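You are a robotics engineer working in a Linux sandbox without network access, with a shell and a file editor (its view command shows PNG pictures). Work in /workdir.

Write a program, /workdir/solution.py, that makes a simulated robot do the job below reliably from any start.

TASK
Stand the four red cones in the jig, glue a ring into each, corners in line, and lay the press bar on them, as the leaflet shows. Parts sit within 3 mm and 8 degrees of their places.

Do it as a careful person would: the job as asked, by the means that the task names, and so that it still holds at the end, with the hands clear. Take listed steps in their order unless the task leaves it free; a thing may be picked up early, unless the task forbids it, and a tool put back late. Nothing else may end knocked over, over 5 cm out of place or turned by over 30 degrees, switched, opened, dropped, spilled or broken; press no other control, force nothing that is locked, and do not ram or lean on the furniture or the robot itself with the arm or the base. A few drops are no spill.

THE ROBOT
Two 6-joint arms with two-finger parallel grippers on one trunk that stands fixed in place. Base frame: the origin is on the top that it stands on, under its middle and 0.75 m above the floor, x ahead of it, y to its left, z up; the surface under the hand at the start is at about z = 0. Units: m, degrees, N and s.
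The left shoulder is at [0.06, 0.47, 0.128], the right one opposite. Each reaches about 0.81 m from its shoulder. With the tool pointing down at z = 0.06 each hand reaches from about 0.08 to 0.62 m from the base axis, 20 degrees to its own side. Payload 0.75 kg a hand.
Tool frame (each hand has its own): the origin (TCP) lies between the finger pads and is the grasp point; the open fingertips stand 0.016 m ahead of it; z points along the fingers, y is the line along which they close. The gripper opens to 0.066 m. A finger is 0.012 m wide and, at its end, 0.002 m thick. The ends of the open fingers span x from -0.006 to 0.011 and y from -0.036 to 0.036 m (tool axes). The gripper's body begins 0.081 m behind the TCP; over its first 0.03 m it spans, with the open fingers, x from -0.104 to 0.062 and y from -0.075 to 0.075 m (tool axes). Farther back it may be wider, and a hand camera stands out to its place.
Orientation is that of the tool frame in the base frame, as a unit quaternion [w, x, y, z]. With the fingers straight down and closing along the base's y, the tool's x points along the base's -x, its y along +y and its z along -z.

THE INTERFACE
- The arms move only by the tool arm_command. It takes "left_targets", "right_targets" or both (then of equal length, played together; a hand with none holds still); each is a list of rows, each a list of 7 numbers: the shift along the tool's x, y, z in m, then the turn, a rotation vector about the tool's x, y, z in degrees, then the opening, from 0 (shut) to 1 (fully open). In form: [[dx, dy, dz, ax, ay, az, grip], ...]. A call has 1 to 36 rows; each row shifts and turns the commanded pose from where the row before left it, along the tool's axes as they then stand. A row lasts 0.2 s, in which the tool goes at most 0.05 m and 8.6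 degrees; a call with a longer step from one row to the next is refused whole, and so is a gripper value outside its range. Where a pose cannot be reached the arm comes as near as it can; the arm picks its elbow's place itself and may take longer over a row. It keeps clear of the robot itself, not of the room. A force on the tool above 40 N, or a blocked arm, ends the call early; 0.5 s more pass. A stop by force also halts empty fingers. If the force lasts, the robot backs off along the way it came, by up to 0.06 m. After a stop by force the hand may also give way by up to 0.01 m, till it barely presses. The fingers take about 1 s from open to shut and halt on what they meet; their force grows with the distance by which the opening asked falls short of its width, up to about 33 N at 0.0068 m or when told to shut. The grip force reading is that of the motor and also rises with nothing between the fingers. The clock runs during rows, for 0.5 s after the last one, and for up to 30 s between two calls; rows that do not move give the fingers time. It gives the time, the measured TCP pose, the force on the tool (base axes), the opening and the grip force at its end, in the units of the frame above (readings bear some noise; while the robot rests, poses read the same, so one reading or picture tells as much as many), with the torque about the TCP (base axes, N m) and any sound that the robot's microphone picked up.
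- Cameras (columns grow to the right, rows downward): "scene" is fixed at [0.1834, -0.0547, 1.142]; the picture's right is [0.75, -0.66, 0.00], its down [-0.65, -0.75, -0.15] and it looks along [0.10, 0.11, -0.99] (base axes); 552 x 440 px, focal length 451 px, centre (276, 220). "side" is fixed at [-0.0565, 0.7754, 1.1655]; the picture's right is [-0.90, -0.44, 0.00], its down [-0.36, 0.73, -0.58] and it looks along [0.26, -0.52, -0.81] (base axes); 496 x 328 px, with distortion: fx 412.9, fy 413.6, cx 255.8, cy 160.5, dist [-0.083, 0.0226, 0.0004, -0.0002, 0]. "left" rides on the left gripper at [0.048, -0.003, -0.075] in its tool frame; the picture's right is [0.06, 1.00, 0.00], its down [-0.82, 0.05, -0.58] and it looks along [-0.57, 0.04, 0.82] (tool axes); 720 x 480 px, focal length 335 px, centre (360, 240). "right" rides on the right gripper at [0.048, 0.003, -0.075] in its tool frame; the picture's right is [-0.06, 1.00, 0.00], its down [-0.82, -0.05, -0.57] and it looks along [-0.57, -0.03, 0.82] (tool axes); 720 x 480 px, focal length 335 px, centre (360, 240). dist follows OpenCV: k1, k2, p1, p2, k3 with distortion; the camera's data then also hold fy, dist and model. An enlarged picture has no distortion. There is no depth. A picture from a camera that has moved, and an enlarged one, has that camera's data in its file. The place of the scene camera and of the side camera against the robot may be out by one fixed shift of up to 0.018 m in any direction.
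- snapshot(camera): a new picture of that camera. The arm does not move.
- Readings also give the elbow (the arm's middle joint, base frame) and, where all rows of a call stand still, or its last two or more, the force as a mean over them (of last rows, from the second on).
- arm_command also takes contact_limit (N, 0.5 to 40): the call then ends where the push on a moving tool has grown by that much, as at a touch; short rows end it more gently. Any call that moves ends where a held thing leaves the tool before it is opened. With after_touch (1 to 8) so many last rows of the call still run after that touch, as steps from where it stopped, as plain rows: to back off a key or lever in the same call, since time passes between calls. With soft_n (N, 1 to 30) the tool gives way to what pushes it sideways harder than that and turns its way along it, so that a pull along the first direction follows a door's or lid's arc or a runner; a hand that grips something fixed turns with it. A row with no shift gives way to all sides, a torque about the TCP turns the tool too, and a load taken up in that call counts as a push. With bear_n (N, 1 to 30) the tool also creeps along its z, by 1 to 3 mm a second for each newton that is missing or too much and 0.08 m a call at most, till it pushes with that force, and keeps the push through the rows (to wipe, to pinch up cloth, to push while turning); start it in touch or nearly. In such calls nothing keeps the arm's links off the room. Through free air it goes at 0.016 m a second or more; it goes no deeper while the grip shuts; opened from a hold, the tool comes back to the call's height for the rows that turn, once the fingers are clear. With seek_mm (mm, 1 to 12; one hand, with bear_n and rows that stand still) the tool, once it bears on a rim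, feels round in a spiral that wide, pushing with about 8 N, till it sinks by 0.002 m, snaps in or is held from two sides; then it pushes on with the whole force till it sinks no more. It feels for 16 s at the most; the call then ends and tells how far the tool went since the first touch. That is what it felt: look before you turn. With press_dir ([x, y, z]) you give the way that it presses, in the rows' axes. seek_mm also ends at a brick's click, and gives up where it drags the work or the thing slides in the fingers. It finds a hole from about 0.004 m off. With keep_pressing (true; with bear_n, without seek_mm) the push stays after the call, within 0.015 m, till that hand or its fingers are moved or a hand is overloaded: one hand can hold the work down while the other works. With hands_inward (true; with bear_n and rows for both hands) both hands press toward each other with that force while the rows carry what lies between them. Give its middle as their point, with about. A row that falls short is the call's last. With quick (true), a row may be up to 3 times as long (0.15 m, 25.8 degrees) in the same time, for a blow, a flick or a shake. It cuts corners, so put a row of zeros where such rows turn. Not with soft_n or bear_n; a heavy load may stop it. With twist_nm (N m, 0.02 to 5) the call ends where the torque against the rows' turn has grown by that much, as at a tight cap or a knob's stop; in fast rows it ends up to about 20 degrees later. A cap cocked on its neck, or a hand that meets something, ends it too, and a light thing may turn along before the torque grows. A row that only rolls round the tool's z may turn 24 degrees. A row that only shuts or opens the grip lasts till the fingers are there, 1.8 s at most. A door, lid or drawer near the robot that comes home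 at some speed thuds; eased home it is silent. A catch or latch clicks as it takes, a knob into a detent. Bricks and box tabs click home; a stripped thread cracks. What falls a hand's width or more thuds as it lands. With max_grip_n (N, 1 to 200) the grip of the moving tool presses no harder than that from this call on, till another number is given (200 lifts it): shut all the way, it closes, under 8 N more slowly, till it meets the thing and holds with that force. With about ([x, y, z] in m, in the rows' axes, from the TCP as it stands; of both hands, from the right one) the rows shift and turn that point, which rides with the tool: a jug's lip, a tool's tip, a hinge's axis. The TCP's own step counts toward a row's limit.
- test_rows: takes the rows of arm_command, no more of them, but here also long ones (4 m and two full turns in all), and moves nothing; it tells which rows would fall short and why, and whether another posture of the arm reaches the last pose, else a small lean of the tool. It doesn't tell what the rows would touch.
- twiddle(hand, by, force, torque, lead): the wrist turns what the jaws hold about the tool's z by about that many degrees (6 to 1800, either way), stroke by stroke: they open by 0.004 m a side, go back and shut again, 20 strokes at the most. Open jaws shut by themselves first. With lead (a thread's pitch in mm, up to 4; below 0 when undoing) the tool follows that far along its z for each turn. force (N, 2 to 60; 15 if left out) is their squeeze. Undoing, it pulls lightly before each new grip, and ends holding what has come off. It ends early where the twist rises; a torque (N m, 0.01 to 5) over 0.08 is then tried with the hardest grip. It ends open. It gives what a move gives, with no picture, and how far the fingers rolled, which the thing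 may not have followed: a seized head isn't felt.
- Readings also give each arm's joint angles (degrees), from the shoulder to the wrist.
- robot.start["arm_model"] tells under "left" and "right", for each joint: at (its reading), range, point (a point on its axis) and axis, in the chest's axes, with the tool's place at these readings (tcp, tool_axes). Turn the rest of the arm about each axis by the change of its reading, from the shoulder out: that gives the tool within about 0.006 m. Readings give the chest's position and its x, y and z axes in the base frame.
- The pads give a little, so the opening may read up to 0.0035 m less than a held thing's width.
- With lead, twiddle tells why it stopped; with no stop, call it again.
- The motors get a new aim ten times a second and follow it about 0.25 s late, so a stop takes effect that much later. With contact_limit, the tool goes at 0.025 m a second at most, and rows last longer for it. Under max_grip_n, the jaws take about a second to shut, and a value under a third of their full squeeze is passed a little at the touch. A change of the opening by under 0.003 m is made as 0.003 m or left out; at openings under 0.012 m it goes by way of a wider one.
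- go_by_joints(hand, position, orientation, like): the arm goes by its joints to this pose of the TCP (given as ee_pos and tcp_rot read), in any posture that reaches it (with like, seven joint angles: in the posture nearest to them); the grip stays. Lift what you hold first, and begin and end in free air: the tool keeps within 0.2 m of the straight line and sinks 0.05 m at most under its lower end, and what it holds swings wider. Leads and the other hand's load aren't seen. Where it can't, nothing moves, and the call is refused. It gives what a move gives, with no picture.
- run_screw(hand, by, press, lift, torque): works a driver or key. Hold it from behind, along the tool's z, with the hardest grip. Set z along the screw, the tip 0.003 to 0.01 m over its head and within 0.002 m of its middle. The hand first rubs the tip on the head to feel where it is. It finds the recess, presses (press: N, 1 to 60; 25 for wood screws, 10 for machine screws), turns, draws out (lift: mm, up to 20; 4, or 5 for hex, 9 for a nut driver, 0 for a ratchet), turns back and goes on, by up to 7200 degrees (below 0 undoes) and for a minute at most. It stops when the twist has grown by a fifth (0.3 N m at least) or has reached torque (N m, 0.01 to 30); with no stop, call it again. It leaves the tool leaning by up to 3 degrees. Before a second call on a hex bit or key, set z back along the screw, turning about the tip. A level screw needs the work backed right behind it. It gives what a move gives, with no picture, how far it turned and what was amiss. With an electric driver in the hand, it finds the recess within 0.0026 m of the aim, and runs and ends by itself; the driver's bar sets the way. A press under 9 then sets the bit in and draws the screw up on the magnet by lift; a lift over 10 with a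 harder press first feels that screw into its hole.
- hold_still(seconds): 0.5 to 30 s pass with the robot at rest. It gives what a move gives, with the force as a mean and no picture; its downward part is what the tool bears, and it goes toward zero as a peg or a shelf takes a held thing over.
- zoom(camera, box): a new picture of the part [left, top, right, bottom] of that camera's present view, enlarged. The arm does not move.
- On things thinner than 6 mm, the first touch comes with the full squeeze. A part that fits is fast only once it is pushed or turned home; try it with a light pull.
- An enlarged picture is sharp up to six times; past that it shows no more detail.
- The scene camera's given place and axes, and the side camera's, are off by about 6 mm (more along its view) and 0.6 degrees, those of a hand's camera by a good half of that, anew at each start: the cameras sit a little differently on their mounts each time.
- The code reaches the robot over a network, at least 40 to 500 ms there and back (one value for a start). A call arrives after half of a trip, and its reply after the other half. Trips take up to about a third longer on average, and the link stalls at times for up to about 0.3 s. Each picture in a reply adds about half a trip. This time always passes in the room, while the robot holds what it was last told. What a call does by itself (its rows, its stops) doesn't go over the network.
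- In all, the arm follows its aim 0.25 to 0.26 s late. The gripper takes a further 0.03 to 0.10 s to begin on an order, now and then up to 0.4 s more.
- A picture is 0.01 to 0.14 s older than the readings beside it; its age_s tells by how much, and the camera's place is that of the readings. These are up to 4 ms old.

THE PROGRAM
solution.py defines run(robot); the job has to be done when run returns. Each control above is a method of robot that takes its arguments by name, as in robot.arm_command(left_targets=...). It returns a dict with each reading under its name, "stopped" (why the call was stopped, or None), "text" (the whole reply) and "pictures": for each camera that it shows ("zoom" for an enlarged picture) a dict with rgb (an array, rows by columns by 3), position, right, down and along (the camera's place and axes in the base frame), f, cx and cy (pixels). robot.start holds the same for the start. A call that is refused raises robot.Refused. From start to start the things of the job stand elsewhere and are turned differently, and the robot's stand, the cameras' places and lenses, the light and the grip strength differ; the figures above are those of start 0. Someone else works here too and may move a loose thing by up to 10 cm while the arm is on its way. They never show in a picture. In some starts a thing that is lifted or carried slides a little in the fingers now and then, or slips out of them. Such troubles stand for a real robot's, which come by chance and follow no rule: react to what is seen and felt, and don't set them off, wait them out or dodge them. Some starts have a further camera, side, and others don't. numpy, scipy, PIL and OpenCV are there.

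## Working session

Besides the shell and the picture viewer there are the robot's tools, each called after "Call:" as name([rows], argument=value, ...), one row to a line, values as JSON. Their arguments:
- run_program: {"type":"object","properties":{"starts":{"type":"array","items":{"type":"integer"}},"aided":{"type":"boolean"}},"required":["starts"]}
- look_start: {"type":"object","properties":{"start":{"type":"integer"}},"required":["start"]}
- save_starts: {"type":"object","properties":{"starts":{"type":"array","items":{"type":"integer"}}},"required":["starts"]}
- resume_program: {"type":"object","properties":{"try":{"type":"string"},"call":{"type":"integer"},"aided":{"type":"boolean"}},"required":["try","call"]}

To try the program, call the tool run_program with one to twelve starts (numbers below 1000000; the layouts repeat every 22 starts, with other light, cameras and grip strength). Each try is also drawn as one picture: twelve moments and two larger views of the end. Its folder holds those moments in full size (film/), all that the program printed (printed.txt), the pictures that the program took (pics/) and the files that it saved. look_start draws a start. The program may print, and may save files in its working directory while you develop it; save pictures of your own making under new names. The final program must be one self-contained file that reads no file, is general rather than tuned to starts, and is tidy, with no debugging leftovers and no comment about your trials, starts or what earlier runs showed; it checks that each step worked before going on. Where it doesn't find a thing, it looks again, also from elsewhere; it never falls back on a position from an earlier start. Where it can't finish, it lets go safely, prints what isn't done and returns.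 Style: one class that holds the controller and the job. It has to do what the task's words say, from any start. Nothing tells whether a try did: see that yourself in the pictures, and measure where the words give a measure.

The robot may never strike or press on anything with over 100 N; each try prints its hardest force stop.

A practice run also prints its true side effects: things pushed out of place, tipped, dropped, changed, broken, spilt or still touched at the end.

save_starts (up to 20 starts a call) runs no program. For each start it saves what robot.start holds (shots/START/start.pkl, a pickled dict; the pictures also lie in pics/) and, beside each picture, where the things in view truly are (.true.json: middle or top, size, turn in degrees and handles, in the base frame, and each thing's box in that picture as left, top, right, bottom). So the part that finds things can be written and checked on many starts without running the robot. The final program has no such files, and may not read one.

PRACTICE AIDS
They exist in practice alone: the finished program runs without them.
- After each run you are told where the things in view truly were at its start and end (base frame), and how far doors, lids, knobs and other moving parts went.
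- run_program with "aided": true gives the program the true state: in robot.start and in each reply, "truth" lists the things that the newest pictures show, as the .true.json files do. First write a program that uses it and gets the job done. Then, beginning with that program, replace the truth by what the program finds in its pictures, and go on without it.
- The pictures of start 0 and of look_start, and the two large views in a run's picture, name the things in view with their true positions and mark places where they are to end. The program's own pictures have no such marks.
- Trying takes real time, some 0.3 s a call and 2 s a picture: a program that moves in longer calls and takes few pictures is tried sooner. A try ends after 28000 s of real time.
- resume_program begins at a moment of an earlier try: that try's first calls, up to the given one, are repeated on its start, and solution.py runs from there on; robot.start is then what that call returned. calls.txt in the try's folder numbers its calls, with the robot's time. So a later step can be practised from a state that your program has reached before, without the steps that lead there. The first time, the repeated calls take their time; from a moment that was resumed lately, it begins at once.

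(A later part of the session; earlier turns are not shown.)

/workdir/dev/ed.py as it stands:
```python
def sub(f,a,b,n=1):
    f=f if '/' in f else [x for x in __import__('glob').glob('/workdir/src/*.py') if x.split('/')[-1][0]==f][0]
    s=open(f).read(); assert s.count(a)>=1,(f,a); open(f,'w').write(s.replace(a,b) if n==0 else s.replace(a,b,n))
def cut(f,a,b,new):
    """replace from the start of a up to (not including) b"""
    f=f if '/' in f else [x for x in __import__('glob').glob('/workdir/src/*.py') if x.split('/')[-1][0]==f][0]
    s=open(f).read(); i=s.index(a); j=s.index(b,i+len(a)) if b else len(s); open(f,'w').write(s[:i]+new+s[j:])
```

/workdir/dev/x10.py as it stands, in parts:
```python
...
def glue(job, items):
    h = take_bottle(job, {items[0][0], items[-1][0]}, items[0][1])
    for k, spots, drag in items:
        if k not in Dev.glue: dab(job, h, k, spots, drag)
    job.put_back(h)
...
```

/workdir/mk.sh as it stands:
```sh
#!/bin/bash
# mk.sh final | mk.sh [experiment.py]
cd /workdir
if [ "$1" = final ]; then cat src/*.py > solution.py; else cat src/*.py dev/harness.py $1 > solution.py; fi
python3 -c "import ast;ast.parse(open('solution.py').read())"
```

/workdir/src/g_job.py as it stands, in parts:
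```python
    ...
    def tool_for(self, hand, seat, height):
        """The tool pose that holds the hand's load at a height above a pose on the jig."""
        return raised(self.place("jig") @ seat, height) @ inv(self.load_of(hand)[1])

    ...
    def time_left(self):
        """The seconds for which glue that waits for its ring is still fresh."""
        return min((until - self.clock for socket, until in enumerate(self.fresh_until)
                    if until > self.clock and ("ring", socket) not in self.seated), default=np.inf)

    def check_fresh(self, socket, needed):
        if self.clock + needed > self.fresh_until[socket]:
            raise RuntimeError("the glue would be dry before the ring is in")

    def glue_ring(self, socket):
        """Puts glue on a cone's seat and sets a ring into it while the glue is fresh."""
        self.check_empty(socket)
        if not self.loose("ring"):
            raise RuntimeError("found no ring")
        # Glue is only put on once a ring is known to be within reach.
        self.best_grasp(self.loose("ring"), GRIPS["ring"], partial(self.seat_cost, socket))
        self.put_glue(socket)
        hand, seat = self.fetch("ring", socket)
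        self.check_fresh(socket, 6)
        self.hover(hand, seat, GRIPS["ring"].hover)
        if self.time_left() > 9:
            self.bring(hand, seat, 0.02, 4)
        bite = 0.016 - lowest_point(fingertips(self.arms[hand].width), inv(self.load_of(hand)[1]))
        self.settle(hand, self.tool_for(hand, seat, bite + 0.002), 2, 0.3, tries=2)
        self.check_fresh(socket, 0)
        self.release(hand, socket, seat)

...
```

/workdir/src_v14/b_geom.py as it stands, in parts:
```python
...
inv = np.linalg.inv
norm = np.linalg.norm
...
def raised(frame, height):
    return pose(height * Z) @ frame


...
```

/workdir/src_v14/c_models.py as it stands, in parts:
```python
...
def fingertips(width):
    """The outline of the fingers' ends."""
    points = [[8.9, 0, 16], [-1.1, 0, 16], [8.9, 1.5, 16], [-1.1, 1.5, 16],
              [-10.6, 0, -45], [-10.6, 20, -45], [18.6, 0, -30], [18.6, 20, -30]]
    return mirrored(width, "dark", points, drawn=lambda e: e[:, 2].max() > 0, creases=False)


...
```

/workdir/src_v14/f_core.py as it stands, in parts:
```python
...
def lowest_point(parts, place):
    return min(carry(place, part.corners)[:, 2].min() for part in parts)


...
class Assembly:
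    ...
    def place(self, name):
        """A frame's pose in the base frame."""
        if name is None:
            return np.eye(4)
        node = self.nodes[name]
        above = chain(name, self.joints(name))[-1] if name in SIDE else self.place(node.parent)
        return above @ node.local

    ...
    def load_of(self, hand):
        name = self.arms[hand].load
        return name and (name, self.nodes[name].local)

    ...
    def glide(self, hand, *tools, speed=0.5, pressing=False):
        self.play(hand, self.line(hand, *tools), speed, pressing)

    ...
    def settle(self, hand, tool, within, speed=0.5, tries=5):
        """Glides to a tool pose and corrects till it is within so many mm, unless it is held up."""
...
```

```bash
cd /workdir && cat > dev/landstat5.py <<'E'
import glob, re, sys, numpy as np
rows = []
def nums(s): return [float(x) for x in re.findall(r'-?\d+\.?\d*(?:e-?\d+)?', s)]
for f in sorted(glob.glob('runs/0*_start*/log.txt')):
    r = int(f[5:8])
    if r < int(sys.argv[1]) or 61 <= r <= 82: continue
    at = g = None; armed = False
    for l in open(f):
        if ' grasp ' in l and ' ring ' in l and 'slant' in l: g = nums(l.split('slant')[1])[0]
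        if ' AT ring' in l:
            b = re.findall(r'\[([^\]]*)\]', l); at = nums(b[1]), nums(b[2])
        if 'AGE' in l and 'needed 0' in l: armed = True
        if ' SEAT ring' in l and at and armed:
            s = nums(re.findall(r'\[([^\]]*)\]', l)[1]); armed = False
            if at[0][2] < 14.5: rows.append((f[5:-8], g or 0, at[0], at[1], s))
d = np.array([[r[1], np.hypot(*r[2][:2]), r[2][2], np.hypot(*r[3][:2]), np.hypot(*r[4][:2]), abs(r[4][2]), np.hypot(*r[4][3:5]), r[4][5]] for r in rows])
np.set_printoptions(precision=2, suppress=True, linewidth=200)
print(len(d), 'slant off0 h tilt0 | tilt yaw off z')
for lo, hi in ((0, .5), (.5, .8), (.8, 1.1), (1.1, 1.4), (1.4, 1.8), (1.8, 9)):
    m = (d[:, 1] >= lo) & (d[:, 1] < hi)
    if m.any(): print(lo, hi, m.sum(), 'mean', d[m, 4:].mean(0), 'tilt>2', (d[m, 4] > 2).mean().round(3), 'tilt>4', (d[m, 4] > 4).sum(), 'off>1.5', (d[m, 6] > 1.5).sum())
for k in np.argsort(-d[:, 4])[:20]: print(rows[k][0], d[k], np.array(rows[k][2]), np.array(rows[k][4]))
E
python3 dev/landstat5.py 30
```

```text
396 slant off0 h tilt0 | tilt yaw off z
0 0.5 89 mean [0.89 0.5  0.67 1.16] tilt>2 0.034 tilt>4 1 off>1.5 1
0.5 0.8 102 mean [0.79 0.5  0.66 1.14] tilt>2 0.02 tilt>4 1 off>1.5 1
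0.8 1.1 79 mean [0.78 0.46 0.61 1.12] tilt>2 0.076 tilt>4 0 off>1.5 0
1.1 1.4 53 mean [1.   0.46 0.6  1.24] tilt>2 0.057 tilt>4 0 off>1.5 1
1.4 1.8 52 mean [1.21 0.39 0.63 1.02] tilt>2 0.115 tilt>4 3 off>1.5 2
1.8 9 21 mean [0.98 0.64 0.63 1.3 ] tilt>2 0.095 tilt>4 0 off>1.5 2
060_start94 [15.    0.28 11.5   0.34 10.36  2.1   6.35  2.5 ] [-0.28  0.02 11.5 ] [ -1.1 -10.3  -2.1   6.3  -0.8   2.5]
083_start112 [30.    1.72 13.17  0.61  5.46  0.3   0.92  1.1 ] [-0.31  1.69 13.17] [-2.6 -4.8  0.3  0.9 -0.2  1.1]
083_start111 [30.    0.66  9.44  0.13  5.13  1.    1.87  1.4 ] [-0.49  0.44  9.44] [-4.3  2.8  1.  -0.5 -1.8  1.4]
057_start68 [15.    1.62  9.36  0.04  5.1   0.7   0.89  0.8 ] [-0.58 -1.51  9.36] [-1.4  4.9 -0.7 -0.8  0.4  0.8]
060_start96 [15.    1.48  8.15  0.36  5.04  0.3   0.86  0.8 ] [-0.58 -1.36  8.15] [ 3.2 -3.9 -0.3  0.7  0.5  0.8]
041_start29 [42.    1.38  4.33  0.14  3.44  0.8   0.92  1.8 ] [-0.03 -1.38  4.33] [-2.   2.8 -0.8  0.9  0.2  1.8]
044_start39 [42.    1.44 10.86  0.07  3.29  0.2   0.36 -0.2 ] [-1.43  0.2  10.86] [-3.1 -1.1 -0.2 -0.2  0.3 -0.2]
056_start55 [15.    0.92 11.01  0.36  2.91  0.3   1.04  1.  ] [-0.87 -0.3  11.01] [2.8 0.8 0.3 0.3 1.  1. ]
060_start93 [15.    1.99  9.09  0.48  2.88  1.9   1.84  1.4 ] [-1.68 -1.06  9.09] [-1.  -2.7  1.9  1.8  0.4  1.4]
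057_start73 [15.    1.58 11.05  0.14  2.73  1.2   0.67  1.1 ] [ 1.15 -1.09 11.05] [-0.4  2.7  1.2 -0.6 -0.3  1.1]
083_start115 [15.    0.85  9.63  0.06  2.68  1.4   0.67  0.8 ] [0.43 0.73 9.63] [ 1.2  2.4 -1.4 -0.3  0.6  0.8]
060_start90 [15.    1.39 10.92  0.29  2.56  1.9   0.45  0.6 ] [ 1.31 -0.47 10.92] [ 1.6  2.   1.9 -0.2  0.4  0.6]
039_start19 [42.    0.86  6.18  0.38  2.46  0.5   0.22  0.5 ] [ 0.68 -0.52  6.18] [ 1.1  2.2  0.5 -0.2  0.1  0.5]
058_start80 [15.    2.27 10.31  0.63  2.38  0.2   1.14  0.7 ] [-2.24  0.35 10.31] [-0.9 -2.2  0.2  0.9 -0.7  0.7]
058_start82 [15.    0.15 10.93  0.2   2.24  0.1   0.67  0.8 ] [ 0.15  0.   10.93] [-1.   2.  -0.1 -0.6 -0.3  0.8]
039_start20 [15.    1.69  8.7   0.36  2.2   0.5   0.28  0.8 ] [ 1.63 -0.46  8.7 ] [-1.9  1.1  0.5 -0.2 -0.2  0.8]
044_start38 [15.    0.99  6.61  0.28  2.13  1.    0.58  0.6 ] [-0.14  0.98  6.61] [-1.6  1.4  1.   0.3 -0.5  0.6]
046_start37 [28.    1.24 12.33  0.42  2.12  0.7   0.45  1.5 ] [ 1.15  0.46 12.33] [-1.5  1.5 -0.7 -0.4  0.2  1.5]
056_start54 [30.    0.5  11.52  0.09  2.11  0.2   0.63  1.5 ] [ 0.47 -0.16 11.52] [-2.1  0.2  0.2  0.2 -0.6  1.5]
044_start30 [15.    1.01  2.49  0.17  2.09  0.    1.3   1.8 ] [-0.83  0.57  2.49] [-2.   0.6 -0.  -0.5  1.2  1.8]
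```

```bash
cd /workdir && cat >> dev/landstat5.py <<'E'
print()
for lo, hi in ((0, 4), (4, 6), (6, 7), (7, 8), (8, 9), (9, 10), (10, 11), (11, 12), (12, 15)):
    m = (d[:, 2] >= lo) & (d[:, 2] < hi)
    if m.any(): print(lo, hi, m.sum(), 'mean', d[m, 4:].mean(0), 'max', d[m, 4:].max(0), 'tilt>4', (d[m, 4] > 4).sum())
for k in np.argsort(d[:, 2])[:30]: print(rows[k][0], d[k])
E
python3 dev/landstat5.py 30 | tail -41; sed -n 20,168p src/f_core.py
```

```text
044_start30 [15.    1.01  2.49  0.17  2.09  0.    1.3   1.8 ] [-0.83  0.57  2.49] [-2.   0.6 -0.  -0.5  1.2  1.8]

0 4 7 mean [1.17 0.1  0.56 1.64] max [2.09 0.3  1.36 2.1 ] tilt>4 0
4 6 7 mean [1.31 0.2  0.9  2.11] max [3.44 0.8  2.06 3.6 ] tilt>4 0
6 7 10 mean [1.05 0.43 0.52 1.15] max [2.46 1.   1.1  1.6 ] tilt>4 0
7 8 24 mean [0.71 0.42 0.46 1.1 ] max [1.39 1.2  1.03 1.9 ] tilt>4 0
8 9 58 mean [0.85 0.47 0.62 1.17] max [5.04 4.4  1.36 2.2 ] tilt>4 1
9 10 101 mean [0.96 0.48 0.65 1.09] max [5.13 2.3  1.87 2.1 ] tilt>4 2
10 11 96 mean [0.78 0.52 0.65 1.1 ] max [3.29 4.3  1.8  1.9 ] tilt>4 0
11 12 59 mean [1.02 0.52 0.73 1.12] max [10.36  3.1   6.35  2.5 ] tilt>4 1
12 15 34 mean [0.91 0.47 0.56 1.18] max [5.46 1.6  1.44 2.1 ] tilt>4 1
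044_start30 [15.    1.01  2.49  0.17  2.09  0.    1.3   1.8 ]
039_start1 [30.    0.79  2.56  0.18  1.08  0.1   0.2   1.9 ]
039_start12 [0.   0.76 3.52 0.55 1.6  0.3  0.42 2.1 ]
044_start28 [30.    0.36  3.53  0.29  0.89  0.    0.1   1.5 ]
044_start31 [15.    0.92  3.82  0.19  0.92  0.1   1.36  2.1 ]
044_start28 [15.    0.84  3.93  0.38  0.67  0.2   0.36  1.3 ]
044_start34 [15.    0.17  3.96  0.07  0.91  0.    0.14  0.8 ]
041_start29 [42.    1.38  4.33  0.14  3.44  0.8   0.92  1.8 ]
039_start20 [15.    3.56  4.64  0.45  0.73  0.    0.2   1.6 ]
039_start1 [15.    0.93  4.92  0.28  0.32  0.1   0.2   1.2 ]
083_start106 [0.   0.46 5.36 0.14 1.3  0.   0.67 1.7 ]
083_start106 [0.   1.17 5.52 0.45 1.41 0.4  2.06 3.3 ]
044_start11 [15.    1.86  5.72  0.2   1.22  0.1   2.02  3.6 ]
044_start11 [15.    1.33  5.9   0.24  0.72  0.    0.22  1.6 ]
039_start19 [42.    0.86  6.18  0.38  2.46  0.5   0.22  0.5 ]
044_start31 [15.    0.34  6.36  0.17  0.32  0.    0.61  1.5 ]
041_start22 [15.    2.05  6.48  0.33  0.86  0.    0.1   0.7 ]
044_start38 [15.    0.99  6.61  0.28  2.13  1.    0.58  0.6 ]
044_start35 [0.   0.67 6.63 0.15 1.56 0.1  0.57 1.4 ]
039_start19 [15.    0.8   6.67  0.31  0.45  0.8   0.32  1.4 ]
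039_start21 [0.   0.62 6.71 0.19 0.36 0.4  1.1  0.8 ]
046_start37 [42.    2.24  6.84  0.35  0.14  0.5   0.72  1.5 ]
083_start114 [30.    1.09  6.9   0.28  0.57  0.    0.57  1.5 ]
041_start26 [30.    0.27  6.98  0.16  1.66  1.    0.4   1.6 ]
041_start27 [30.    1.03  7.    0.09  0.28  0.1   0.36  0.9 ]
044_start30 [30.    0.59  7.02  0.26  0.67  1.    0.2   1.2 ]
041_start23 [30.    0.67  7.16  0.25  1.04  0.3   0.36  1.3 ]
044_start35 [15.    0.88  7.17  0.34  0.22  0.1   0.5   1.  ]
056_start57 [15.    1.2   7.19  0.6   1.3   1.1   0.14  1.8 ]
041_start29 [42.    0.06  7.22  0.12  0.72  0.3   0.85  1.1 ]
# The stretches of a seat that a bead of glue may cover: a cost and the directions of their ends.
ARCS = ((0, -120, 120), (0, -60, 120), (0, -120, 60), (40, -30, 120), (40, -120, 30))
OPEN_TIME = 52  # seconds within which a ring must follow its glue
MOST_STEPS = 36


def seats_of(label, socket):
    """The poses on the jig, all as good as each other, in which a part is to end."""
    y, turns = (0, (0, 180)) if label == "bar" else (SOCKET_Y[socket], range(0, 360, 60))
    return [pose((0, y, SEAT_HEIGHT[label]), turn(yaw * Z)) for yaw in turns]


def glue_spot(socket, direction):
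    """The middle of a cone's seat in a flat or a corner, on the jig."""
    radius = 0.0286 if direction % 60 == 0 else 0.0318
    return carry(seats_of("cone", socket)[0] @ spin(direction * Z), [radius, 0, -0.0044])


def levelled(label, place):
    """The pose nearest to a place in which a thing rests on the bench in its usual way."""
    rest = KINDS[label].rest
    spot = max((place @ spin(yaw * Z) @ inv(rest) for yaw in range(0, 360, 60)),
               key=lambda frame: frame[2, 2].round(6))
    return pose(spot[:3, 3] * [1, 1, 0], turn(heading(spot[:, 0]) * Z)) @ rest


def is_at_rest(label, place):
    level = levelled(label, place)
    sides = [angle_between(place[:3, 0], turn(yaw * level[:3, 2]) @ level[:3, 0])
             for yaw in range(0, 360, 60)]
    tilt = angle_between(place[:3, 2], level[:3, 2])
    return (max(min(sides) / 2, tilt) < KINDS[label].steady
            and abs(place - level)[2, 3] < 0.005 + tilt / 4000)


def lowest_point(parts, place):
    return min(carry(place, part.corners)[:, 2].min() for part in parts)


def pinch(height, yaw, slant, pad, roll=0):
    """The tool's pose on a thing, with a point (x, z) of the pads at a height on its axis."""
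    return pose((0, 0, height), tool_axes(yaw, slant, roll)) @ pose((-pad[0], 0, -pad[1]))


def ring_pinch(slant):
    """Across two flats, with just the fingers' ends below the rim."""
    lean = np.radians(abs(slant))
    bite = (RING_BITE - 0.0045 * np.sin(lean)) / np.cos(lean)
    return pinch(0.016, 30, slant, (0.0045, 0.016 - bite))


def wall_pinch(yaw, radius, height, slant, roll):
    """Over a ring's sloping wall, with the end of one finger inside it and of one beneath."""
    return spin(yaw * Z) @ pose(-radius * X) @ pinch(height, 0, slant, (0.004, 0.016), roll)


def landings(label, grasp, opening):
    """The best ways, with their costs, to hold a thing over the bench in order to let it go.

    Where the hand can't hold it as it rests, it leans or hangs a little above, to right itself.
    """
    sort, ways = KINDS[label], []
    for lean in GRIPS[label].leans:
        tools = [sort.rest @ spin(yaw * Z) @ grasp @ spin(lean * Y) for yaw in range(0, 360, 60)]
        tool = min(tools, key=lambda tool: tool[2, 2].round(6))
        tool = raised(tool, -lowest_point(sort.parts, tool @ inv(grasp)))
        body, slant = placed_balls(tool, GRIPPER), angle_between(tool[:3, 2], -Z)
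        drop = max(0, 0.003 - (body[:, 2] - body[:, 3]).min(),
                   -lowest_point(fingertips(opening), tool))
        if slant < 82 and drop < (0.003 if label == "bottle" else 0.04):
            cost = 40 * abs(lean) + 30000 * drop + 60 * max(0, slant - 70)
            ways.append((cost, raised(tool, drop) @ inv(grasp)))
    return sorted(ways, key=lambda way: way[0])[:3]


HEXAGONAL = [(0, yaw) for yaw in range(0, 360, 60)]

# How each kind is handled: the grasps and the turns about its axis that give others, both with a
# cost; the grip's opening, width and force; the pace at which it is carried; the heights above
# its seat at which it arrives and is let go; the leans from which it falls back to rest.
GRIPS = {
    "cone": Record(
        grasps=[(abs(slant - 65) / 2 + roll / 6, pinch(-0.0325, 0, slant, (pad, 0.004), roll))
                for slant in (58, 71, 85, 100) for roll, pad in ((0, -0.0045), (180, 0.0135))],
        turns=HEXAGONAL, opening=FULL_OPENING, widths=(0.042, 0.063), force=15, pace=0.8,
        hover=0.075, release=0.005, leans=range(-45, 46, 15)),
    "bottle": Record(
        grasps=[(4 * abs(68 - slant) + cost, pinch(0.043, 0, slant, (0.004, pad)))
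                for slant in (52, 60, 68, 74) for cost, pad in ((0, 0.004), (400, 0.0095))],
        turns=[(60 * abs(np.sin(2 * yaw)) + 50 * abs(np.sin(yaw)), np.degrees(yaw))
               for yaw in np.radians(range(0, 360, 15))],
        opening=FULL_OPENING, widths=(0.0165, 0.04), force=19, pace=1.25,
        leans=(-10, -5, 0, 5, 10, -90, 90)),
    "ring": Record(
        grasps=[(abs(slant - 8) / 2, ring_pinch(slant)) for slant in (-28, -15, 0, 15, 30, 42)],
        turns=HEXAGONAL, opening=FULL_OPENING, widths=(0.052, 0.061), force=12, pace=1.1,
        hover=0.045, release=RING_BITE + 0.003, leans=range(-90, 91, 10)),
    "bar": Record(
        grasps=[(abs(slant - 15), pinch(0.0385, 90, slant, (0.0045, 0.009)))
                for slant in (0, 8, 16, 28)],
        turns=[(0, 0), (0, 180)], opening=0.036, widths=(0.014, 0.023), force=200, pace=0.7,
        hover=0.06, release=0.001, leans=(-8, 0, 8)),
}

# The further grasps, and what else differs, for a thing that has fallen and may lie anyhow.
# A bottle that can't be stood up from where it lies is first laid down elsewhere.
AFTER_A_FALL = {
    "cone": [dict(grasps=[(cost, pinch(height, 0, slant, (0.0045, 0.005)))
                          for slant in range(60, 301, 15)
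                          for cost, height in ((30, -0.042), (120, -0.06))],
                  widths=(0.025, 0.063))],
    "bottle": [dict(grasps=[(cost, pinch(height, 0, slant, (0.004, pad)))
                            for slant in range(-168, 181, 12) for cost, height, pad in spots],
                    opening=opening, widths=(0.009, 0.04), **changes)
               for opening, spots, changes in (
                   (0.05, [(20, 0.043, 0.009), (100, 0.025, 0.009), (400, 0.035, 0.013)], {}),
                   (0.03, [(0, 0.069, 0.011)], {}),
                   (0.023, [(0, 0.069, 0.011), (100, 0.069, 0.0132)],
                    dict(turns=[(0, yaw) for yaw in np.arange(0, 360, 7.5)])))],
    "ring": [dict(grasps=[(cost, pinch(0.0153, 30, slant, (0.0045, 0.016 - bite)))
                          for slant in range(-165, 181, 15)
                          for cost, bite in ((30, 0.006), (300, 0.002), (600, -0.003))
                          if bite > 0 or 45 < abs(slant) < 135]),
             dict(grasps=[(cost, wall_pinch(*spot, slant, roll))
                          for slant in (40, 47, 54) for roll in (-90, 90)
                          for cost, *spot in ((0, 0, 0.0225, 0.0108), (0, 30, 0.023, 0.01),
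                                              (60, 30, 0.025, 0.0105))],
                  opening=0.017, widths=(0.005, 0.013), force=8)],
    "bar": [dict(grasps=[(30 + abs(slant), pinch(0.0385, 90, slant, (0.0045, 0.009)))
                         for slant in (-30, -15, 45)])],
}


def stray_grip(label, attempt):
    """How to take a thing that lies amiss: in any way in which it can then be set down."""
    changes = AFTER_A_FALL[label][attempt % len(AFTER_A_FALL[label])]
    grip = Record(**{**vars(GRIPS[label]), **changes})
    grasps = grip.grasps + GRIPS[label].grasps * ("opening" not in changes)
    grip.grasps = [(cost + way[0], grasp) for cost, grasp in grasps
                   for way in landings(label, grasp, grip.opening)[:1]]
    return grip


class Assembly:
    """The robot's belief about the bench, its moves and the job.

    The belief is a Kalman filter over a tree of frames: hands, cameras and things, each placed
    in its parent. A step that goes wrong raises RuntimeError and is tried again after a new look.
    """
```

```bash
cd /workdir && python3 - <<'E'
exec(open('dev/ed.py').read())
sub('g', '''        bite = 0.016 - lowest_point(fingertips(self.arms[hand].width), inv(self.load_of(hand)[1]))
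        self.settle(hand, self.tool_for(hand, seat, bite + 0.002), 2, 0.3, tries=2)
        self.check_fresh(socket, 0)
''', '''        self.lower_ring(hand, seat)
        self.check_fresh(socket, 0)
''')
sub('g', '''    def glue_ring(self, socket):
''', '''    def lower_ring(self, hand, seat):
        """Centres a ring over its seat, as low as the fingers' ends allow but clear of the glue."""
        bite = 0.016 - lowest_point(fingertips(self.arms[hand].width), inv(self.load_of(hand)[1]))
        tool = self.tool_for(hand, seat, max(bite + 0.002, 0.0075))
        self.settle(hand, tool, 2, 0.3, tries=2)
        for _ in range(3):
            miss = (self.place(hand) - tool)[:3, 3]
            if norm(miss[:2]) > 0.0012 and self.time_left() > 3:
                self.glide(hand, raised(tool, max(miss[2] - 0.001, 0)), speed=0.3)

    def glue_ring(self, socket):
''')
E
awk 'length>100' src/*.py; ./mk.sh && rm -rf src_v15 && cp -r src src_v15
```

```text
(no output)
```

Call:
run_program(starts=[116,117,118,119,120,121,122,123,124,125,126,127])

```text
start 116: the program ran to its end; ended at 707 s after 339 calls; force stops 0; side effects: none; picture: runs/084_start116/film.png
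truly, at the start (base frame, m): red cone middle [0.27, 0.234, 0.018], turned 95.0 degrees; cream ring middle [0.082, -0.274, 0.008], turned -137.0 degrees; red cone middle [0.27, 0.346, 0.018], turned 86.0 degrees; cream ring middle [0.525, -0.454, 0.008], turned 98.0 degrees; red cone middle [0.4, 0.236, 0.018], turned 84.0 degrees; cream ring middle [0.346, -0.396, 0.008], turned 36.0 degrees; red cone middle [0.4, 0.344, 0.018], turned 93.0 degrees; cream ring middle [0.182, -0.186, 0.008], turned -79.0 degrees; press bar middle [0.428, -0.056, 0.024], turned -94.0 degrees; gel glue bottle middle [0.538, -0.293, 0.054], turned -105.0 degrees
truly, at the end (base frame, m): red cone middle [0.283, -0.03, 0.067], turned -30.0 degrees; cream ring middle [0.284, -0.131, 0.109], turned -151.0 degrees; red cone middle [0.283, -0.13, 0.067], turned -30.0 degrees; cream ring middle [0.283, 0.071, 0.109], turned 150.0 degrees; red cone middle [0.283, 0.07, 0.067], turned 90.0 degrees; cream ring middle [0.283, -0.03, 0.109], turned 90.0 degrees; red cone middle [0.283, -0.23, 0.067], turned 30.0 degrees; cream ring middle [0.283, -0.23, 0.109], turned -150.0 degrees; press bar middle [0.283, -0.08, 0.141], turned -90.0 degrees; brown roof middle [0.323, 0.706, 0.05], turned -60.0 degrees; grey battlement middle [0.228, 0.725, 0.029], turned -90.0 degrees

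start 117: the program ran to its end; ended at 665 s after 333 calls; force stops 0; side effects: none; picture: runs/084_start117/film.png
truly, at the start (base frame, m): red cone middle [0.22, 0.284, 0.018], turned 95.0 degrees; cream ring middle [0.48, -0.334, 0.008], turned -136.0 degrees; red cone middle [0.22, 0.396, 0.018], turned 86.0 degrees; cream ring middle [0.364, -0.354, 0.008], turned 49.0 degrees; red cone middle [0.35, 0.286, 0.018], turned 84.0 degrees; cream ring middle [0.163, -0.356, 0.008], turned -71.0 degrees; red cone middle [0.35, 0.394, 0.018], turned 93.0 degrees; cream ring middle [0.081, -0.122, 0.008], turned 34.0 degrees; press bar middle [0.347, -0.03, 0.024], turned -87.0 degrees; gel glue bottle middle [0.466, -0.22, 0.054], turned -53.0 degrees
truly, at the end (base frame, m): red cone middle [0.233, 0.12, 0.067], turned 90.0 degrees; cream ring middle [0.233, -0.079, 0.109], turned -31.0 degrees; red cone middle [0.233, -0.08, 0.067], turned -30.0 degrees; cream ring middle [0.233, 0.121, 0.109], turned -149.0 degrees; red cone middle [0.233, 0.02, 0.067], turned -30.0 degrees; cream ring middle [0.234, -0.18, 0.109], turned -31.0 degrees; red cone middle [0.233, -0.18, 0.067], turned -30.0 degrees; cream ring middle [0.233, 0.021, 0.109], turned 89.0 degrees; press bar middle [0.233, -0.03, 0.141], turned -90.0 degrees

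start 118: the program ran to its end; ended at 791 s after 415 calls; force stops 0; side effects: none; picture: runs/084_start118/film.png
truly, at the start (base frame, m): red cone middle [0.27, 0.284, 0.018], turned 95.0 degrees; cream ring middle [0.05, -0.282, 0.008], turned 156.0 degrees; red cone middle [0.27, 0.396, 0.018], turned 86.0 degrees; cream ring middle [0.186, -0.378, 0.008], turned 74.0 degrees; red cone middle [0.4, 0.286, 0.018], turned 84.0 degrees; cream ring middle [0.083, -0.131, 0.008], turned 151.0 degrees; red cone middle [0.4, 0.394, 0.018], turned 93.0 degrees; cream ring middle [0.522, -0.343, 0.008], turned 0.0 degrees; press bar middle [0.409, -0.02, 0.024], turned -99.0 degrees; gel glue bottle middle [0.364, -0.342, 0.054], turned -78.0 degrees
truly, at the end (base frame, m): red cone middle [0.283, 0.12, 0.067], turned 90.0 degrees; cream ring middle [0.283, -0.079, 0.109], turned 30.0 degrees; red cone middle [0.283, -0.08, 0.067], turned -30.0 degrees; cream ring middle [0.283, -0.179, 0.109], turned 151.0 degrees; red cone middle [0.283, 0.02, 0.067], turned -30.0 degrees; cream ring middle [0.283, 0.02, 0.109], turned 90.0 degrees; red cone middle [0.283, -0.18, 0.067], turned -30.0 degrees; cream ring middle [0.283, 0.121, 0.109], turned -30.0 degrees; press bar middle [0.283, -0.03, 0.141], turned -90.0 degrees; gel glue bottle middle [0.365, -0.34, 0.054], turned -76.0 degrees
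Trouble: the right arm was stopped: stopped in row 1 (right hand): the arm was blocked (hand on something outside); the commanded pose is now the measured one

start 119: the program ran to its end; ended at 760 s after 390 calls; force stops 0; side effects: none; picture: runs/084_start119/film.png
truly, at the start (base frame, m): red cone middle [0.22, 0.234, 0.018], turned 95.0 degrees; cream ring middle [0.066, -0.149, 0.008], turned -115.0 degrees; red cone middle [0.22, 0.346, 0.018], turned 86.0 degrees; cream ring middle [0.466, -0.49, 0.008], turned 99.0 degrees; red cone middle [0.35, 0.236, 0.018], turned 84.0 degrees; cream ring middle [0.302, -0.534, 0.008], turned 170.0 degrees; red cone middle [0.35, 0.344, 0.018], turned 93.0 degrees; cream ring middle [0.289, -0.391, 0.008], turned -11.0 degrees; press bar middle [0.342, -0.057, 0.024], turned -83.0 degrees; gel glue bottle middle [0.382, -0.362, 0.054], turned -117.0 degrees; brown roof middle [0.273, 0.706, 0.05], turned -60.0 degrees
truly, at the end (base frame, m): red cone middle [0.233, -0.03, 0.067], turned -30.0 degrees; cream ring middle [0.232, -0.23, 0.109], turned -151.0 degrees; red cone middle [0.233, -0.13, 0.067], turned -30.0 degrees; cream ring middle [0.233, 0.07, 0.109], turned 88.0 degrees; red cone middle [0.233, 0.07, 0.067], turned 90.0 degrees; cream ring middle [0.234, -0.03, 0.109], turned -150.0 degrees; red cone middle [0.233, -0.23, 0.067], turned 30.0 degrees; cream ring middle [0.233, -0.13, 0.109], turned -30.0 degrees; press bar middle [0.232, -0.08, 0.141], turned -90.0 degrees; gel glue bottle middle [0.385, -0.362, 0.054], turned -103.0 degrees
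Trouble: the right arm was stopped: stopped in row 4 (right hand): the held thing left the tool; the commanded pose is now the measured one

start 120: the program ran to its end; ended at 702 s after 342 calls; force stops 0; side effects: none; picture: runs/084_start120/film.png
truly, at the start (base frame, m): red cone middle [0.27, 0.284, 0.018], turned 95.0 degrees; cream ring middle [0.171, -0.193, 0.008], turned 38.0 degrees; red cone middle [0.27, 0.396, 0.018], turned 86.0 degrees; cream ring middle [0.167, -0.361, 0.008], turned 169.0 degrees; red cone middle [0.4, 0.286, 0.018], turned 84.0 degrees; cream ring middle [0.265, -0.348, 0.008], turned 116.0 degrees; red cone middle [0.4, 0.394, 0.018], turned 93.0 degrees; cream ring middle [0.2, -0.513, 0.008], turned -111.0 degrees; press bar middle [0.385, -0.014, 0.024], turned -91.0 degrees; gel glue bottle middle [0.404, -0.346, 0.054], turned -104.0 degrees
truly, at the end (base frame, m): red cone middle [0.283, 0.12, 0.067], turned 90.0 degrees; cream ring middle [0.283, 0.02, 0.109], turned 31.0 degrees; red cone middle [0.283, -0.08, 0.067], turned -30.0 degrees; cream ring middle [0.283, -0.08, 0.109], turned -150.0 degrees; red cone middle [0.283, 0.02, 0.067], turned -30.0 degrees; cream ring middle [0.283, 0.12, 0.109], turned 90.0 degrees; red cone middle [0.283, -0.18, 0.067], turned 30.0 degrees; cream ring middle [0.283, -0.18, 0.109], turned -30.0 degrees; press bar middle [0.283, -0.031, 0.142], turned -90.0 degrees; gel glue bottle middle [0.412, -0.343, 0.054], turned -103.0 degrees

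start 121: the program ran to its end; ended at 737 s after 340 calls; force stops 0; side effects: none; picture: runs/084_start121/film.png
truly, at the start (base frame, m): red cone middle [0.27, 0.284, 0.018], turned 95.0 degrees; cream ring middle [0.175, 0.004, 0.008], turned -75.0 degrees; red cone middle [0.27, 0.396, 0.018], turned 86.0 degrees; cream ring middle [0.283, -0.444, 0.008], turned 128.0 degrees; red cone middle [0.4, 0.286, 0.018], turned 84.0 degrees; cream ring middle [0.434, -0.365, 0.008], turned 8.0 degrees; red cone middle [0.4, 0.394, 0.018], turned 93.0 degrees; cream ring middle [0.228, -0.336, 0.008], turned 105.0 degrees; press bar middle [0.398, -0.008, 0.024], turned -96.0 degrees; gel glue bottle middle [0.356, -0.274, 0.054], turned -108.0 degrees
truly, at the end (base frame, m): red cone middle [0.283, 0.12, 0.067], turned 90.0 degrees; cream ring middle [0.284, -0.179, 0.109], turned 151.0 degrees; red cone middle [0.283, 0.02, 0.067], turned -30.0 degrees; cream ring middle [0.283, 0.02, 0.109], turned 150.0 degrees; red cone middle [0.283, -0.08, 0.067], turned -30.0 degrees; cream ring middle [0.283, 0.12, 0.109], turned 30.0 degrees; red cone middle [0.283, -0.18, 0.067], turned 30.0 degrees; cream ring middle [0.283, -0.08, 0.109], turned 90.0 degrees; press bar middle [0.283, -0.029, 0.141], turned -90.0 degrees; gel glue bottle middle [0.359, -0.279, 0.054], turned -107.0 degrees

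start 122: the program ran to its end; ended at 730 s after 353 calls; force stops 0; side effects: none; picture: runs/084_start122/film.png
truly, at the start (base frame, m): red cone middle [0.22, 0.234, 0.018], turned 95.0 degrees; cream ring middle [0.082, -0.233, 0.008], turned -175.0 degrees; red cone middle [0.22, 0.346, 0.018], turned 86.0 degrees; cream ring middle [0.213, -0.491, 0.008], turned 170.0 degrees; red cone middle [0.35, 0.236, 0.018], turned 84.0 degrees; cream ring middle [0.322, -0.376, 0.008], turned 120.0 degrees; red cone middle [0.35, 0.344, 0.018], turned 93.0 degrees; cream ring middle [0.433, -0.465, 0.008], turned 38.0 degrees; press bar middle [0.348, -0.058, 0.024], turned -91.0 degrees; brown roof middle [0.273, 0.706, 0.05], turned -60.0 degrees; gel glue bottle middle [0.476, -0.293, 0.054], turned -106.0 degrees; grey battlement middle [0.178, 0.725, 0.029], turned -90.0 degrees
truly, at the end (base frame, m): red cone middle [0.233, 0.07, 0.067], turned 90.0 degrees; cream ring middle [0.233, -0.131, 0.109], turned 152.0 degrees; red cone middle [0.233, -0.03, 0.067], turned -30.0 degrees; cream ring middle [0.233, -0.23, 0.109], turned -90.0 degrees; red cone middle [0.233, -0.13, 0.067], turned -30.0 degrees; cream ring middle [0.233, -0.03, 0.109], turned 149.0 degrees; red cone middle [0.233, -0.23, 0.067], turned 30.0 degrees; cream ring middle [0.233, 0.07, 0.109], turned 90.0 degrees; press bar middle [0.234, -0.079, 0.141], turned -90.0 degrees; brown roof middle [0.273, 0.706, 0.05], turned -60.0 degrees; gel glue bottle middle [0.481, -0.293, 0.054], turned -107.0 degrees

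start 123: the program ran to its end; ended at 650 s after 329 calls; force stops 0; side effects: none; picture: runs/084_start123/film.png
truly, at the start (base frame, m): red cone middle [0.27, 0.234, 0.018], turned 95.0 degrees; cream ring middle [0.182, -0.126, 0.008], turned -28.0 degrees; red cone middle [0.27, 0.346, 0.018], turned 86.0 degrees; cream ring middle [0.244, -0.487, 0.008], turned 3.0 degrees; red cone middle [0.4, 0.236, 0.018], turned 84.0 degrees; cream ring middle [0.161, -0.285, 0.008], turned 155.0 degrees; red cone middle [0.4, 0.344, 0.018], turned 93.0 degrees; cream ring middle [0.314, -0.377, 0.008], turned -70.0 degrees; press bar middle [0.437, -0.079, 0.024], turned -88.0 degrees; gel glue bottle middle [0.409, -0.396, 0.054], turned -80.0 degrees
truly, at the end (base frame, m): red cone middle [0.283, 0.07, 0.067], turned 90.0 degrees; cream ring middle [0.283, -0.23, 0.109], turned -90.0 degrees; red cone middle [0.283, -0.03, 0.067], turned -30.0 degrees; cream ring middle [0.283, 0.07, 0.109], turned -30.0 degrees; red cone middle [0.283, -0.13, 0.067], turned -30.0 degrees; cream ring middle [0.283, -0.13, 0.109], turned 90.0 degrees; red cone middle [0.283, -0.23, 0.067], turned 30.0 degrees; cream ring middle [0.283, -0.03, 0.109], turned -30.0 degrees; press bar middle [0.284, -0.081, 0.141], turned -90.0 degrees; gel glue bottle middle [0.413, -0.398, 0.054], turned -81.0 degrees

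start 124: the program ran to its end; ended at 673 s after 336 calls; force stops 0; side effects: none; picture: runs/084_start124/film.png
truly, at the start (base frame, m): red cone middle [0.22, 0.234, 0.018], turned 95.0 degrees; cream ring middle [0.134, -0.154, 0.008], turned 19.0 degrees; red cone middle [0.22, 0.346, 0.018], turned 86.0 degrees; cream ring middle [0.298, -0.474, 0.008], turned -156.0 degrees; red cone middle [0.35, 0.236, 0.018], turned 84.0 degrees; cream ring middle [0.4, -0.43, 0.008], turned 87.0 degrees; red cone middle [0.35, 0.344, 0.018], turned 93.0 degrees; cream ring middle [0.296, -0.349, 0.008], turned 35.0 degrees; press bar middle [0.333, -0.058, 0.024], turned -89.0 degrees; gel glue bottle middle [0.405, -0.304, 0.054], turned -96.0 degrees; brown roof middle [0.273, 0.706, 0.05], turned -60.0 degrees; grey battlement middle [0.178, 0.725, 0.029], turned -90.0 degrees
truly, at the end (base frame, m): red cone middle [0.233, 0.07, 0.067], turned 90.0 degrees; cream ring middle [0.233, -0.23, 0.109], turned -90.0 degrees; red cone middle [0.233, -0.03, 0.067], turned -30.0 degrees; cream ring middle [0.233, -0.03, 0.109], turned -150.0 degrees; red cone middle [0.233, -0.13, 0.067], turned -30.0 degrees; cream ring middle [0.233, 0.07, 0.109], turned -90.0 degrees; red cone middle [0.233, -0.23, 0.067], turned 30.0 degrees; cream ring middle [0.233, -0.13, 0.109], turned 29.0 degrees; press bar middle [0.234, -0.079, 0.141], turned -90.0 degrees; gel glue bottle middle [0.408, -0.306, 0.054], turned -92.0 degrees; brown roof middle [0.273, 0.706, 0.05], turned -60.0 degrees

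start 125: the program ran to its end; ended at 735 s after 335 calls; force stops 0; side effects: none; picture: runs/084_start125/film.png
truly, at the start (base frame, m): red cone middle [0.22, 0.334, 0.018], turned 95.0 degrees; cream ring middle [0.216, -0.335, 0.008], turned -80.0 degrees; red cone middle [0.22, 0.446, 0.018], turned 86.0 degrees; cream ring middle [0.02, -0.318, 0.008], turned -59.0 degrees; red cone middle [0.35, 0.336, 0.018], turned 84.0 degrees; cream ring middle [0.125, -0.12, 0.008], turned -112.0 degrees; red cone middle [0.35, 0.444, 0.018], turned 93.0 degrees; cream ring middle [0.41, -0.443, 0.008], turned -89.0 degrees; press bar middle [0.359, 0.036, 0.024], turned -91.0 degrees; gel glue bottle middle [0.372, -0.248, 0.054], turned -70.0 degrees
truly, at the end (base frame, m): red cone middle [0.233, 0.17, 0.067], turned 90.0 degrees; cream ring middle [0.233, 0.07, 0.109], turned -90.0 degrees; red cone middle [0.233, -0.03, 0.067], turned -30.0 degrees; cream ring middle [0.233, -0.13, 0.109], turned 90.0 degrees; red cone middle [0.233, 0.07, 0.067], turned -30.0 degrees; cream ring middle [0.233, -0.03, 0.109], turned -150.0 degrees; red cone middle [0.233, -0.13, 0.067], turned -30.0 degrees; cream ring middle [0.234, 0.17, 0.109], turned -29.0 degrees; press bar middle [0.232, 0.019, 0.141], turned -90.0 degrees; gel glue bottle middle [0.374, -0.247, 0.054], turned -69.0 degrees

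start 126: the program ran to its end; ended at 634 s after 326 calls; force stops 0; side effects: none; picture: runs/084_start126/film.png
truly, at the start (base frame, m): red cone middle [0.27, 0.284, 0.018], turned 95.0 degrees; cream ring middle [0.27, -0.391, 0.008], turned -177.0 degrees; red cone middle [0.27, 0.396, 0.018], turned 86.0 degrees; cream ring middle [0.076, -0.324, 0.008], turned -23.0 degrees; red cone middle [0.4, 0.286, 0.018], turned 84.0 degrees; cream ring middle [0.426, -0.339, 0.008], turned -100.0 degrees; red cone middle [0.4, 0.394, 0.018], turned 93.0 degrees; cream ring middle [0.373, -0.535, 0.008], turned -29.0 degrees; press bar middle [0.403, -0.01, 0.024], turned 99.0 degrees; gel glue bottle middle [0.347, -0.366, 0.054], turned -127.0 degrees
truly, at the end (base frame, m): red cone middle [0.283, 0.12, 0.067], turned 90.0 degrees; cream ring middle [0.283, -0.08, 0.109], turned -90.0 degrees; red cone middle [0.283, -0.08, 0.067], turned -30.0 degrees; cream ring middle [0.283, -0.18, 0.109], turned -30.0 degrees; red cone middle [0.283, 0.02, 0.067], turned -30.0 degrees; cream ring middle [0.283, 0.121, 0.109], turned -150.0 degrees; red cone middle [0.283, -0.18, 0.067], turned -30.0 degrees; cream ring middle [0.282, 0.02, 0.109], turned 29.0 degrees; press bar middle [0.284, -0.029, 0.141], turned 90.0 degrees; gel glue bottle middle [0.35, -0.368, 0.054], turned -124.0 degrees

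start 127: the program ran to its end; ended at 714 s after 353 calls; force stops 0; side effects: none; picture: runs/084_start127/film.png
truly, at the start (base frame, m): red cone middle [0.27, 0.284, 0.018], turned 95.0 degrees; cream ring middle [0.321, -0.366, 0.008], turned -118.0 degrees; red cone middle [0.27, 0.396, 0.018], turned 86.0 degrees; cream ring middle [0.332, -0.507, 0.008], turned 37.0 degrees; red cone middle [0.4, 0.286, 0.018], turned 84.0 degrees; cream ring middle [0.532, -0.336, 0.008], turned -104.0 degrees; red cone middle [0.4, 0.394, 0.018], turned 93.0 degrees; cream ring middle [0.165, -0.218, 0.008], turned -7.0 degrees; press bar middle [0.4, -0.009, 0.024], turned -91.0 degrees; gel glue bottle middle [0.44, -0.28, 0.054], turned -89.0 degrees; brown roof middle [0.323, 0.756, 0.05], turned -60.0 degrees; grey battlement middle [0.228, 0.775, 0.029], turned -90.0 degrees
truly, at the end (base frame, m): red cone middle [0.283, 0.12, 0.067], turned 90.0 degrees; cream ring middle [0.283, 0.121, 0.109], turned -150.0 degrees; red cone middle [0.283, -0.08, 0.067], turned -30.0 degrees; cream ring middle [0.283, 0.02, 0.109], turned 90.0 degrees; red cone middle [0.283, 0.02, 0.067], turned -30.0 degrees; cream ring middle [0.283, -0.08, 0.109], turned -90.0 degrees; red cone middle [0.283, -0.18, 0.067], turned -30.0 degrees; cream ring middle [0.282, -0.178, 0.11], turned -90.0 degrees; press bar middle [0.283, -0.03, 0.142], turned -90.0 degrees; gel glue bottle middle [0.44, -0.282, 0.054], turned -87.0 degrees
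```

```bash
cd /workdir; python3 dev/landstat4.py 84 | head -22; python3 dev/landstat3.py 84 84 | head -9; for s in 118 119; do echo == $s; ./lg 084_start$s 220 | grep -n -E "TROUBLE|STOP|FOUND|FORGET|== (put_back|search|recover)"; done
```

```text
48 cols slant width off0 h tilt0 | tilt yaw off z
[[ 0.   56.9   0.26  5.75  0.02  0.32  0.    0.    0.3 ]
 [10.5  57.    0.38  7.77  0.08  0.36  0.1   0.22  0.7 ]
 [15.   57.1   0.8   9.82  0.19  0.74  0.4   0.5   1.2 ]
 [30.   57.2   1.14 11.79  0.39  1.45  0.99  1.12  1.7 ]
 [42.   57.2   1.37 12.94  0.46  1.99  1.32  1.27  1.8 ]
 [42.   57.2   2.03 14.46  0.53  3.21  1.8   1.7   2.  ]]
[[ 0.01 -0.28 -0.11 -0.08 -0.02]
 [-0.06 -0.   -0.   -0.1   0.06]
 [-0.19 -0.19 -0.07  0.04 -0.14]
 [ 0.15 -0.17 -0.05 -0.3   0.14]]
084_start120 [42.   56.9   0.61  8.24  0.2   3.21  1.2   1.17  1.2 ]
084_start117 [ 0.   57.    0.85  8.81  0.17  2.05  0.6   1.3   1.2 ]
084_start122 [ 0.   57.1   1.15 10.57  0.12  1.58  1.8   1.7   0.7 ]
084_start126 [15.   57.2   0.84  9.4   0.18  1.9   0.7   0.73  1.  ]
084_start124 [30.   57.1   0.26  9.    0.41  1.4   1.2   1.12  1.3 ]
084_start116 [ 0.   57.1   0.59 11.74  0.27  1.14  0.9   1.24  0.8 ]
084_start123 [15.   57.    0.8  11.9   0.12  1.14  0.1   1.12  0.9 ]
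084_start119 [15.   57.2   0.89  6.83  0.38  1.6   0.4   0.5   1.1 ]
084_start124 [15.   57.1   0.28 10.73  0.34  1.2   0.5   0.8   1.7 ]
084_start122 [15.   57.1   0.52 11.01  0.2   0.72  0.1   1.12  0.9 ]
084_start120 [28.   57.1   0.78  8.2   0.05  0.81  0.1   1.    0.9 ]
48 bite h clear err w tries age
[[ 1.   5.8  0.3 -4.2 65.5  1.  31.7]
 [ 1.5  6.4  0.8 -3.6 65.6  1.  32.5]
 [ 3.4  7.8  0.9 -2.2 65.8  1.  34.5]
 [ 8.   9.8  2.  -1.3 66.   1.  39. ]
 [ 9.  11.8  5.6  0.4 66.   3.  43.5]
 [10.1 13.4  6.5  2.5 66.1  5.  45.5]
 [10.2 14.5  8.   2.6 66.1  5.  46. ]]
084_start127 [ 5.4  5.8  0.3 -4.2 66.   2.  41.6]
== 118
530:[236 412s] FORGET ring 3
733: STOP stopped in row 1 (right hand): the arm was blocked (hand on something outside); the commanded pose is now the measured one | time_s: 604.8 / left_ee_pos: [0.2941, 0.4746, 0.3816] / left_tcp_rot: [0.084, -0.007, 0.9
734:[319 605s] !! TROUBLE the right arm was stopped: stopped in row 1 (right hand): the arm was blocked (hand on something outside); the commanded pose is now the measured one
735:[319 605s] == recover []
957:[413 783s] == recover []
== 119
561: STOP stopped in row 4 (right hand): the held thing left the tool; the commanded pose is now the measured one | time_s: 473.8 / left_ee_pos: [0.2834, 0.4632, 0.3912] / left_tcp_rot: [0.097, 0.007, 0.995, -0.026] / left_w
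562:[248 476s] !! TROUBLE the right arm was stopped: stopped in row 4 (right hand): the held thing left the tool; the commanded pose is now the measured one
563:[248 476s] == recover []
911:[388 753s] == recover []
```

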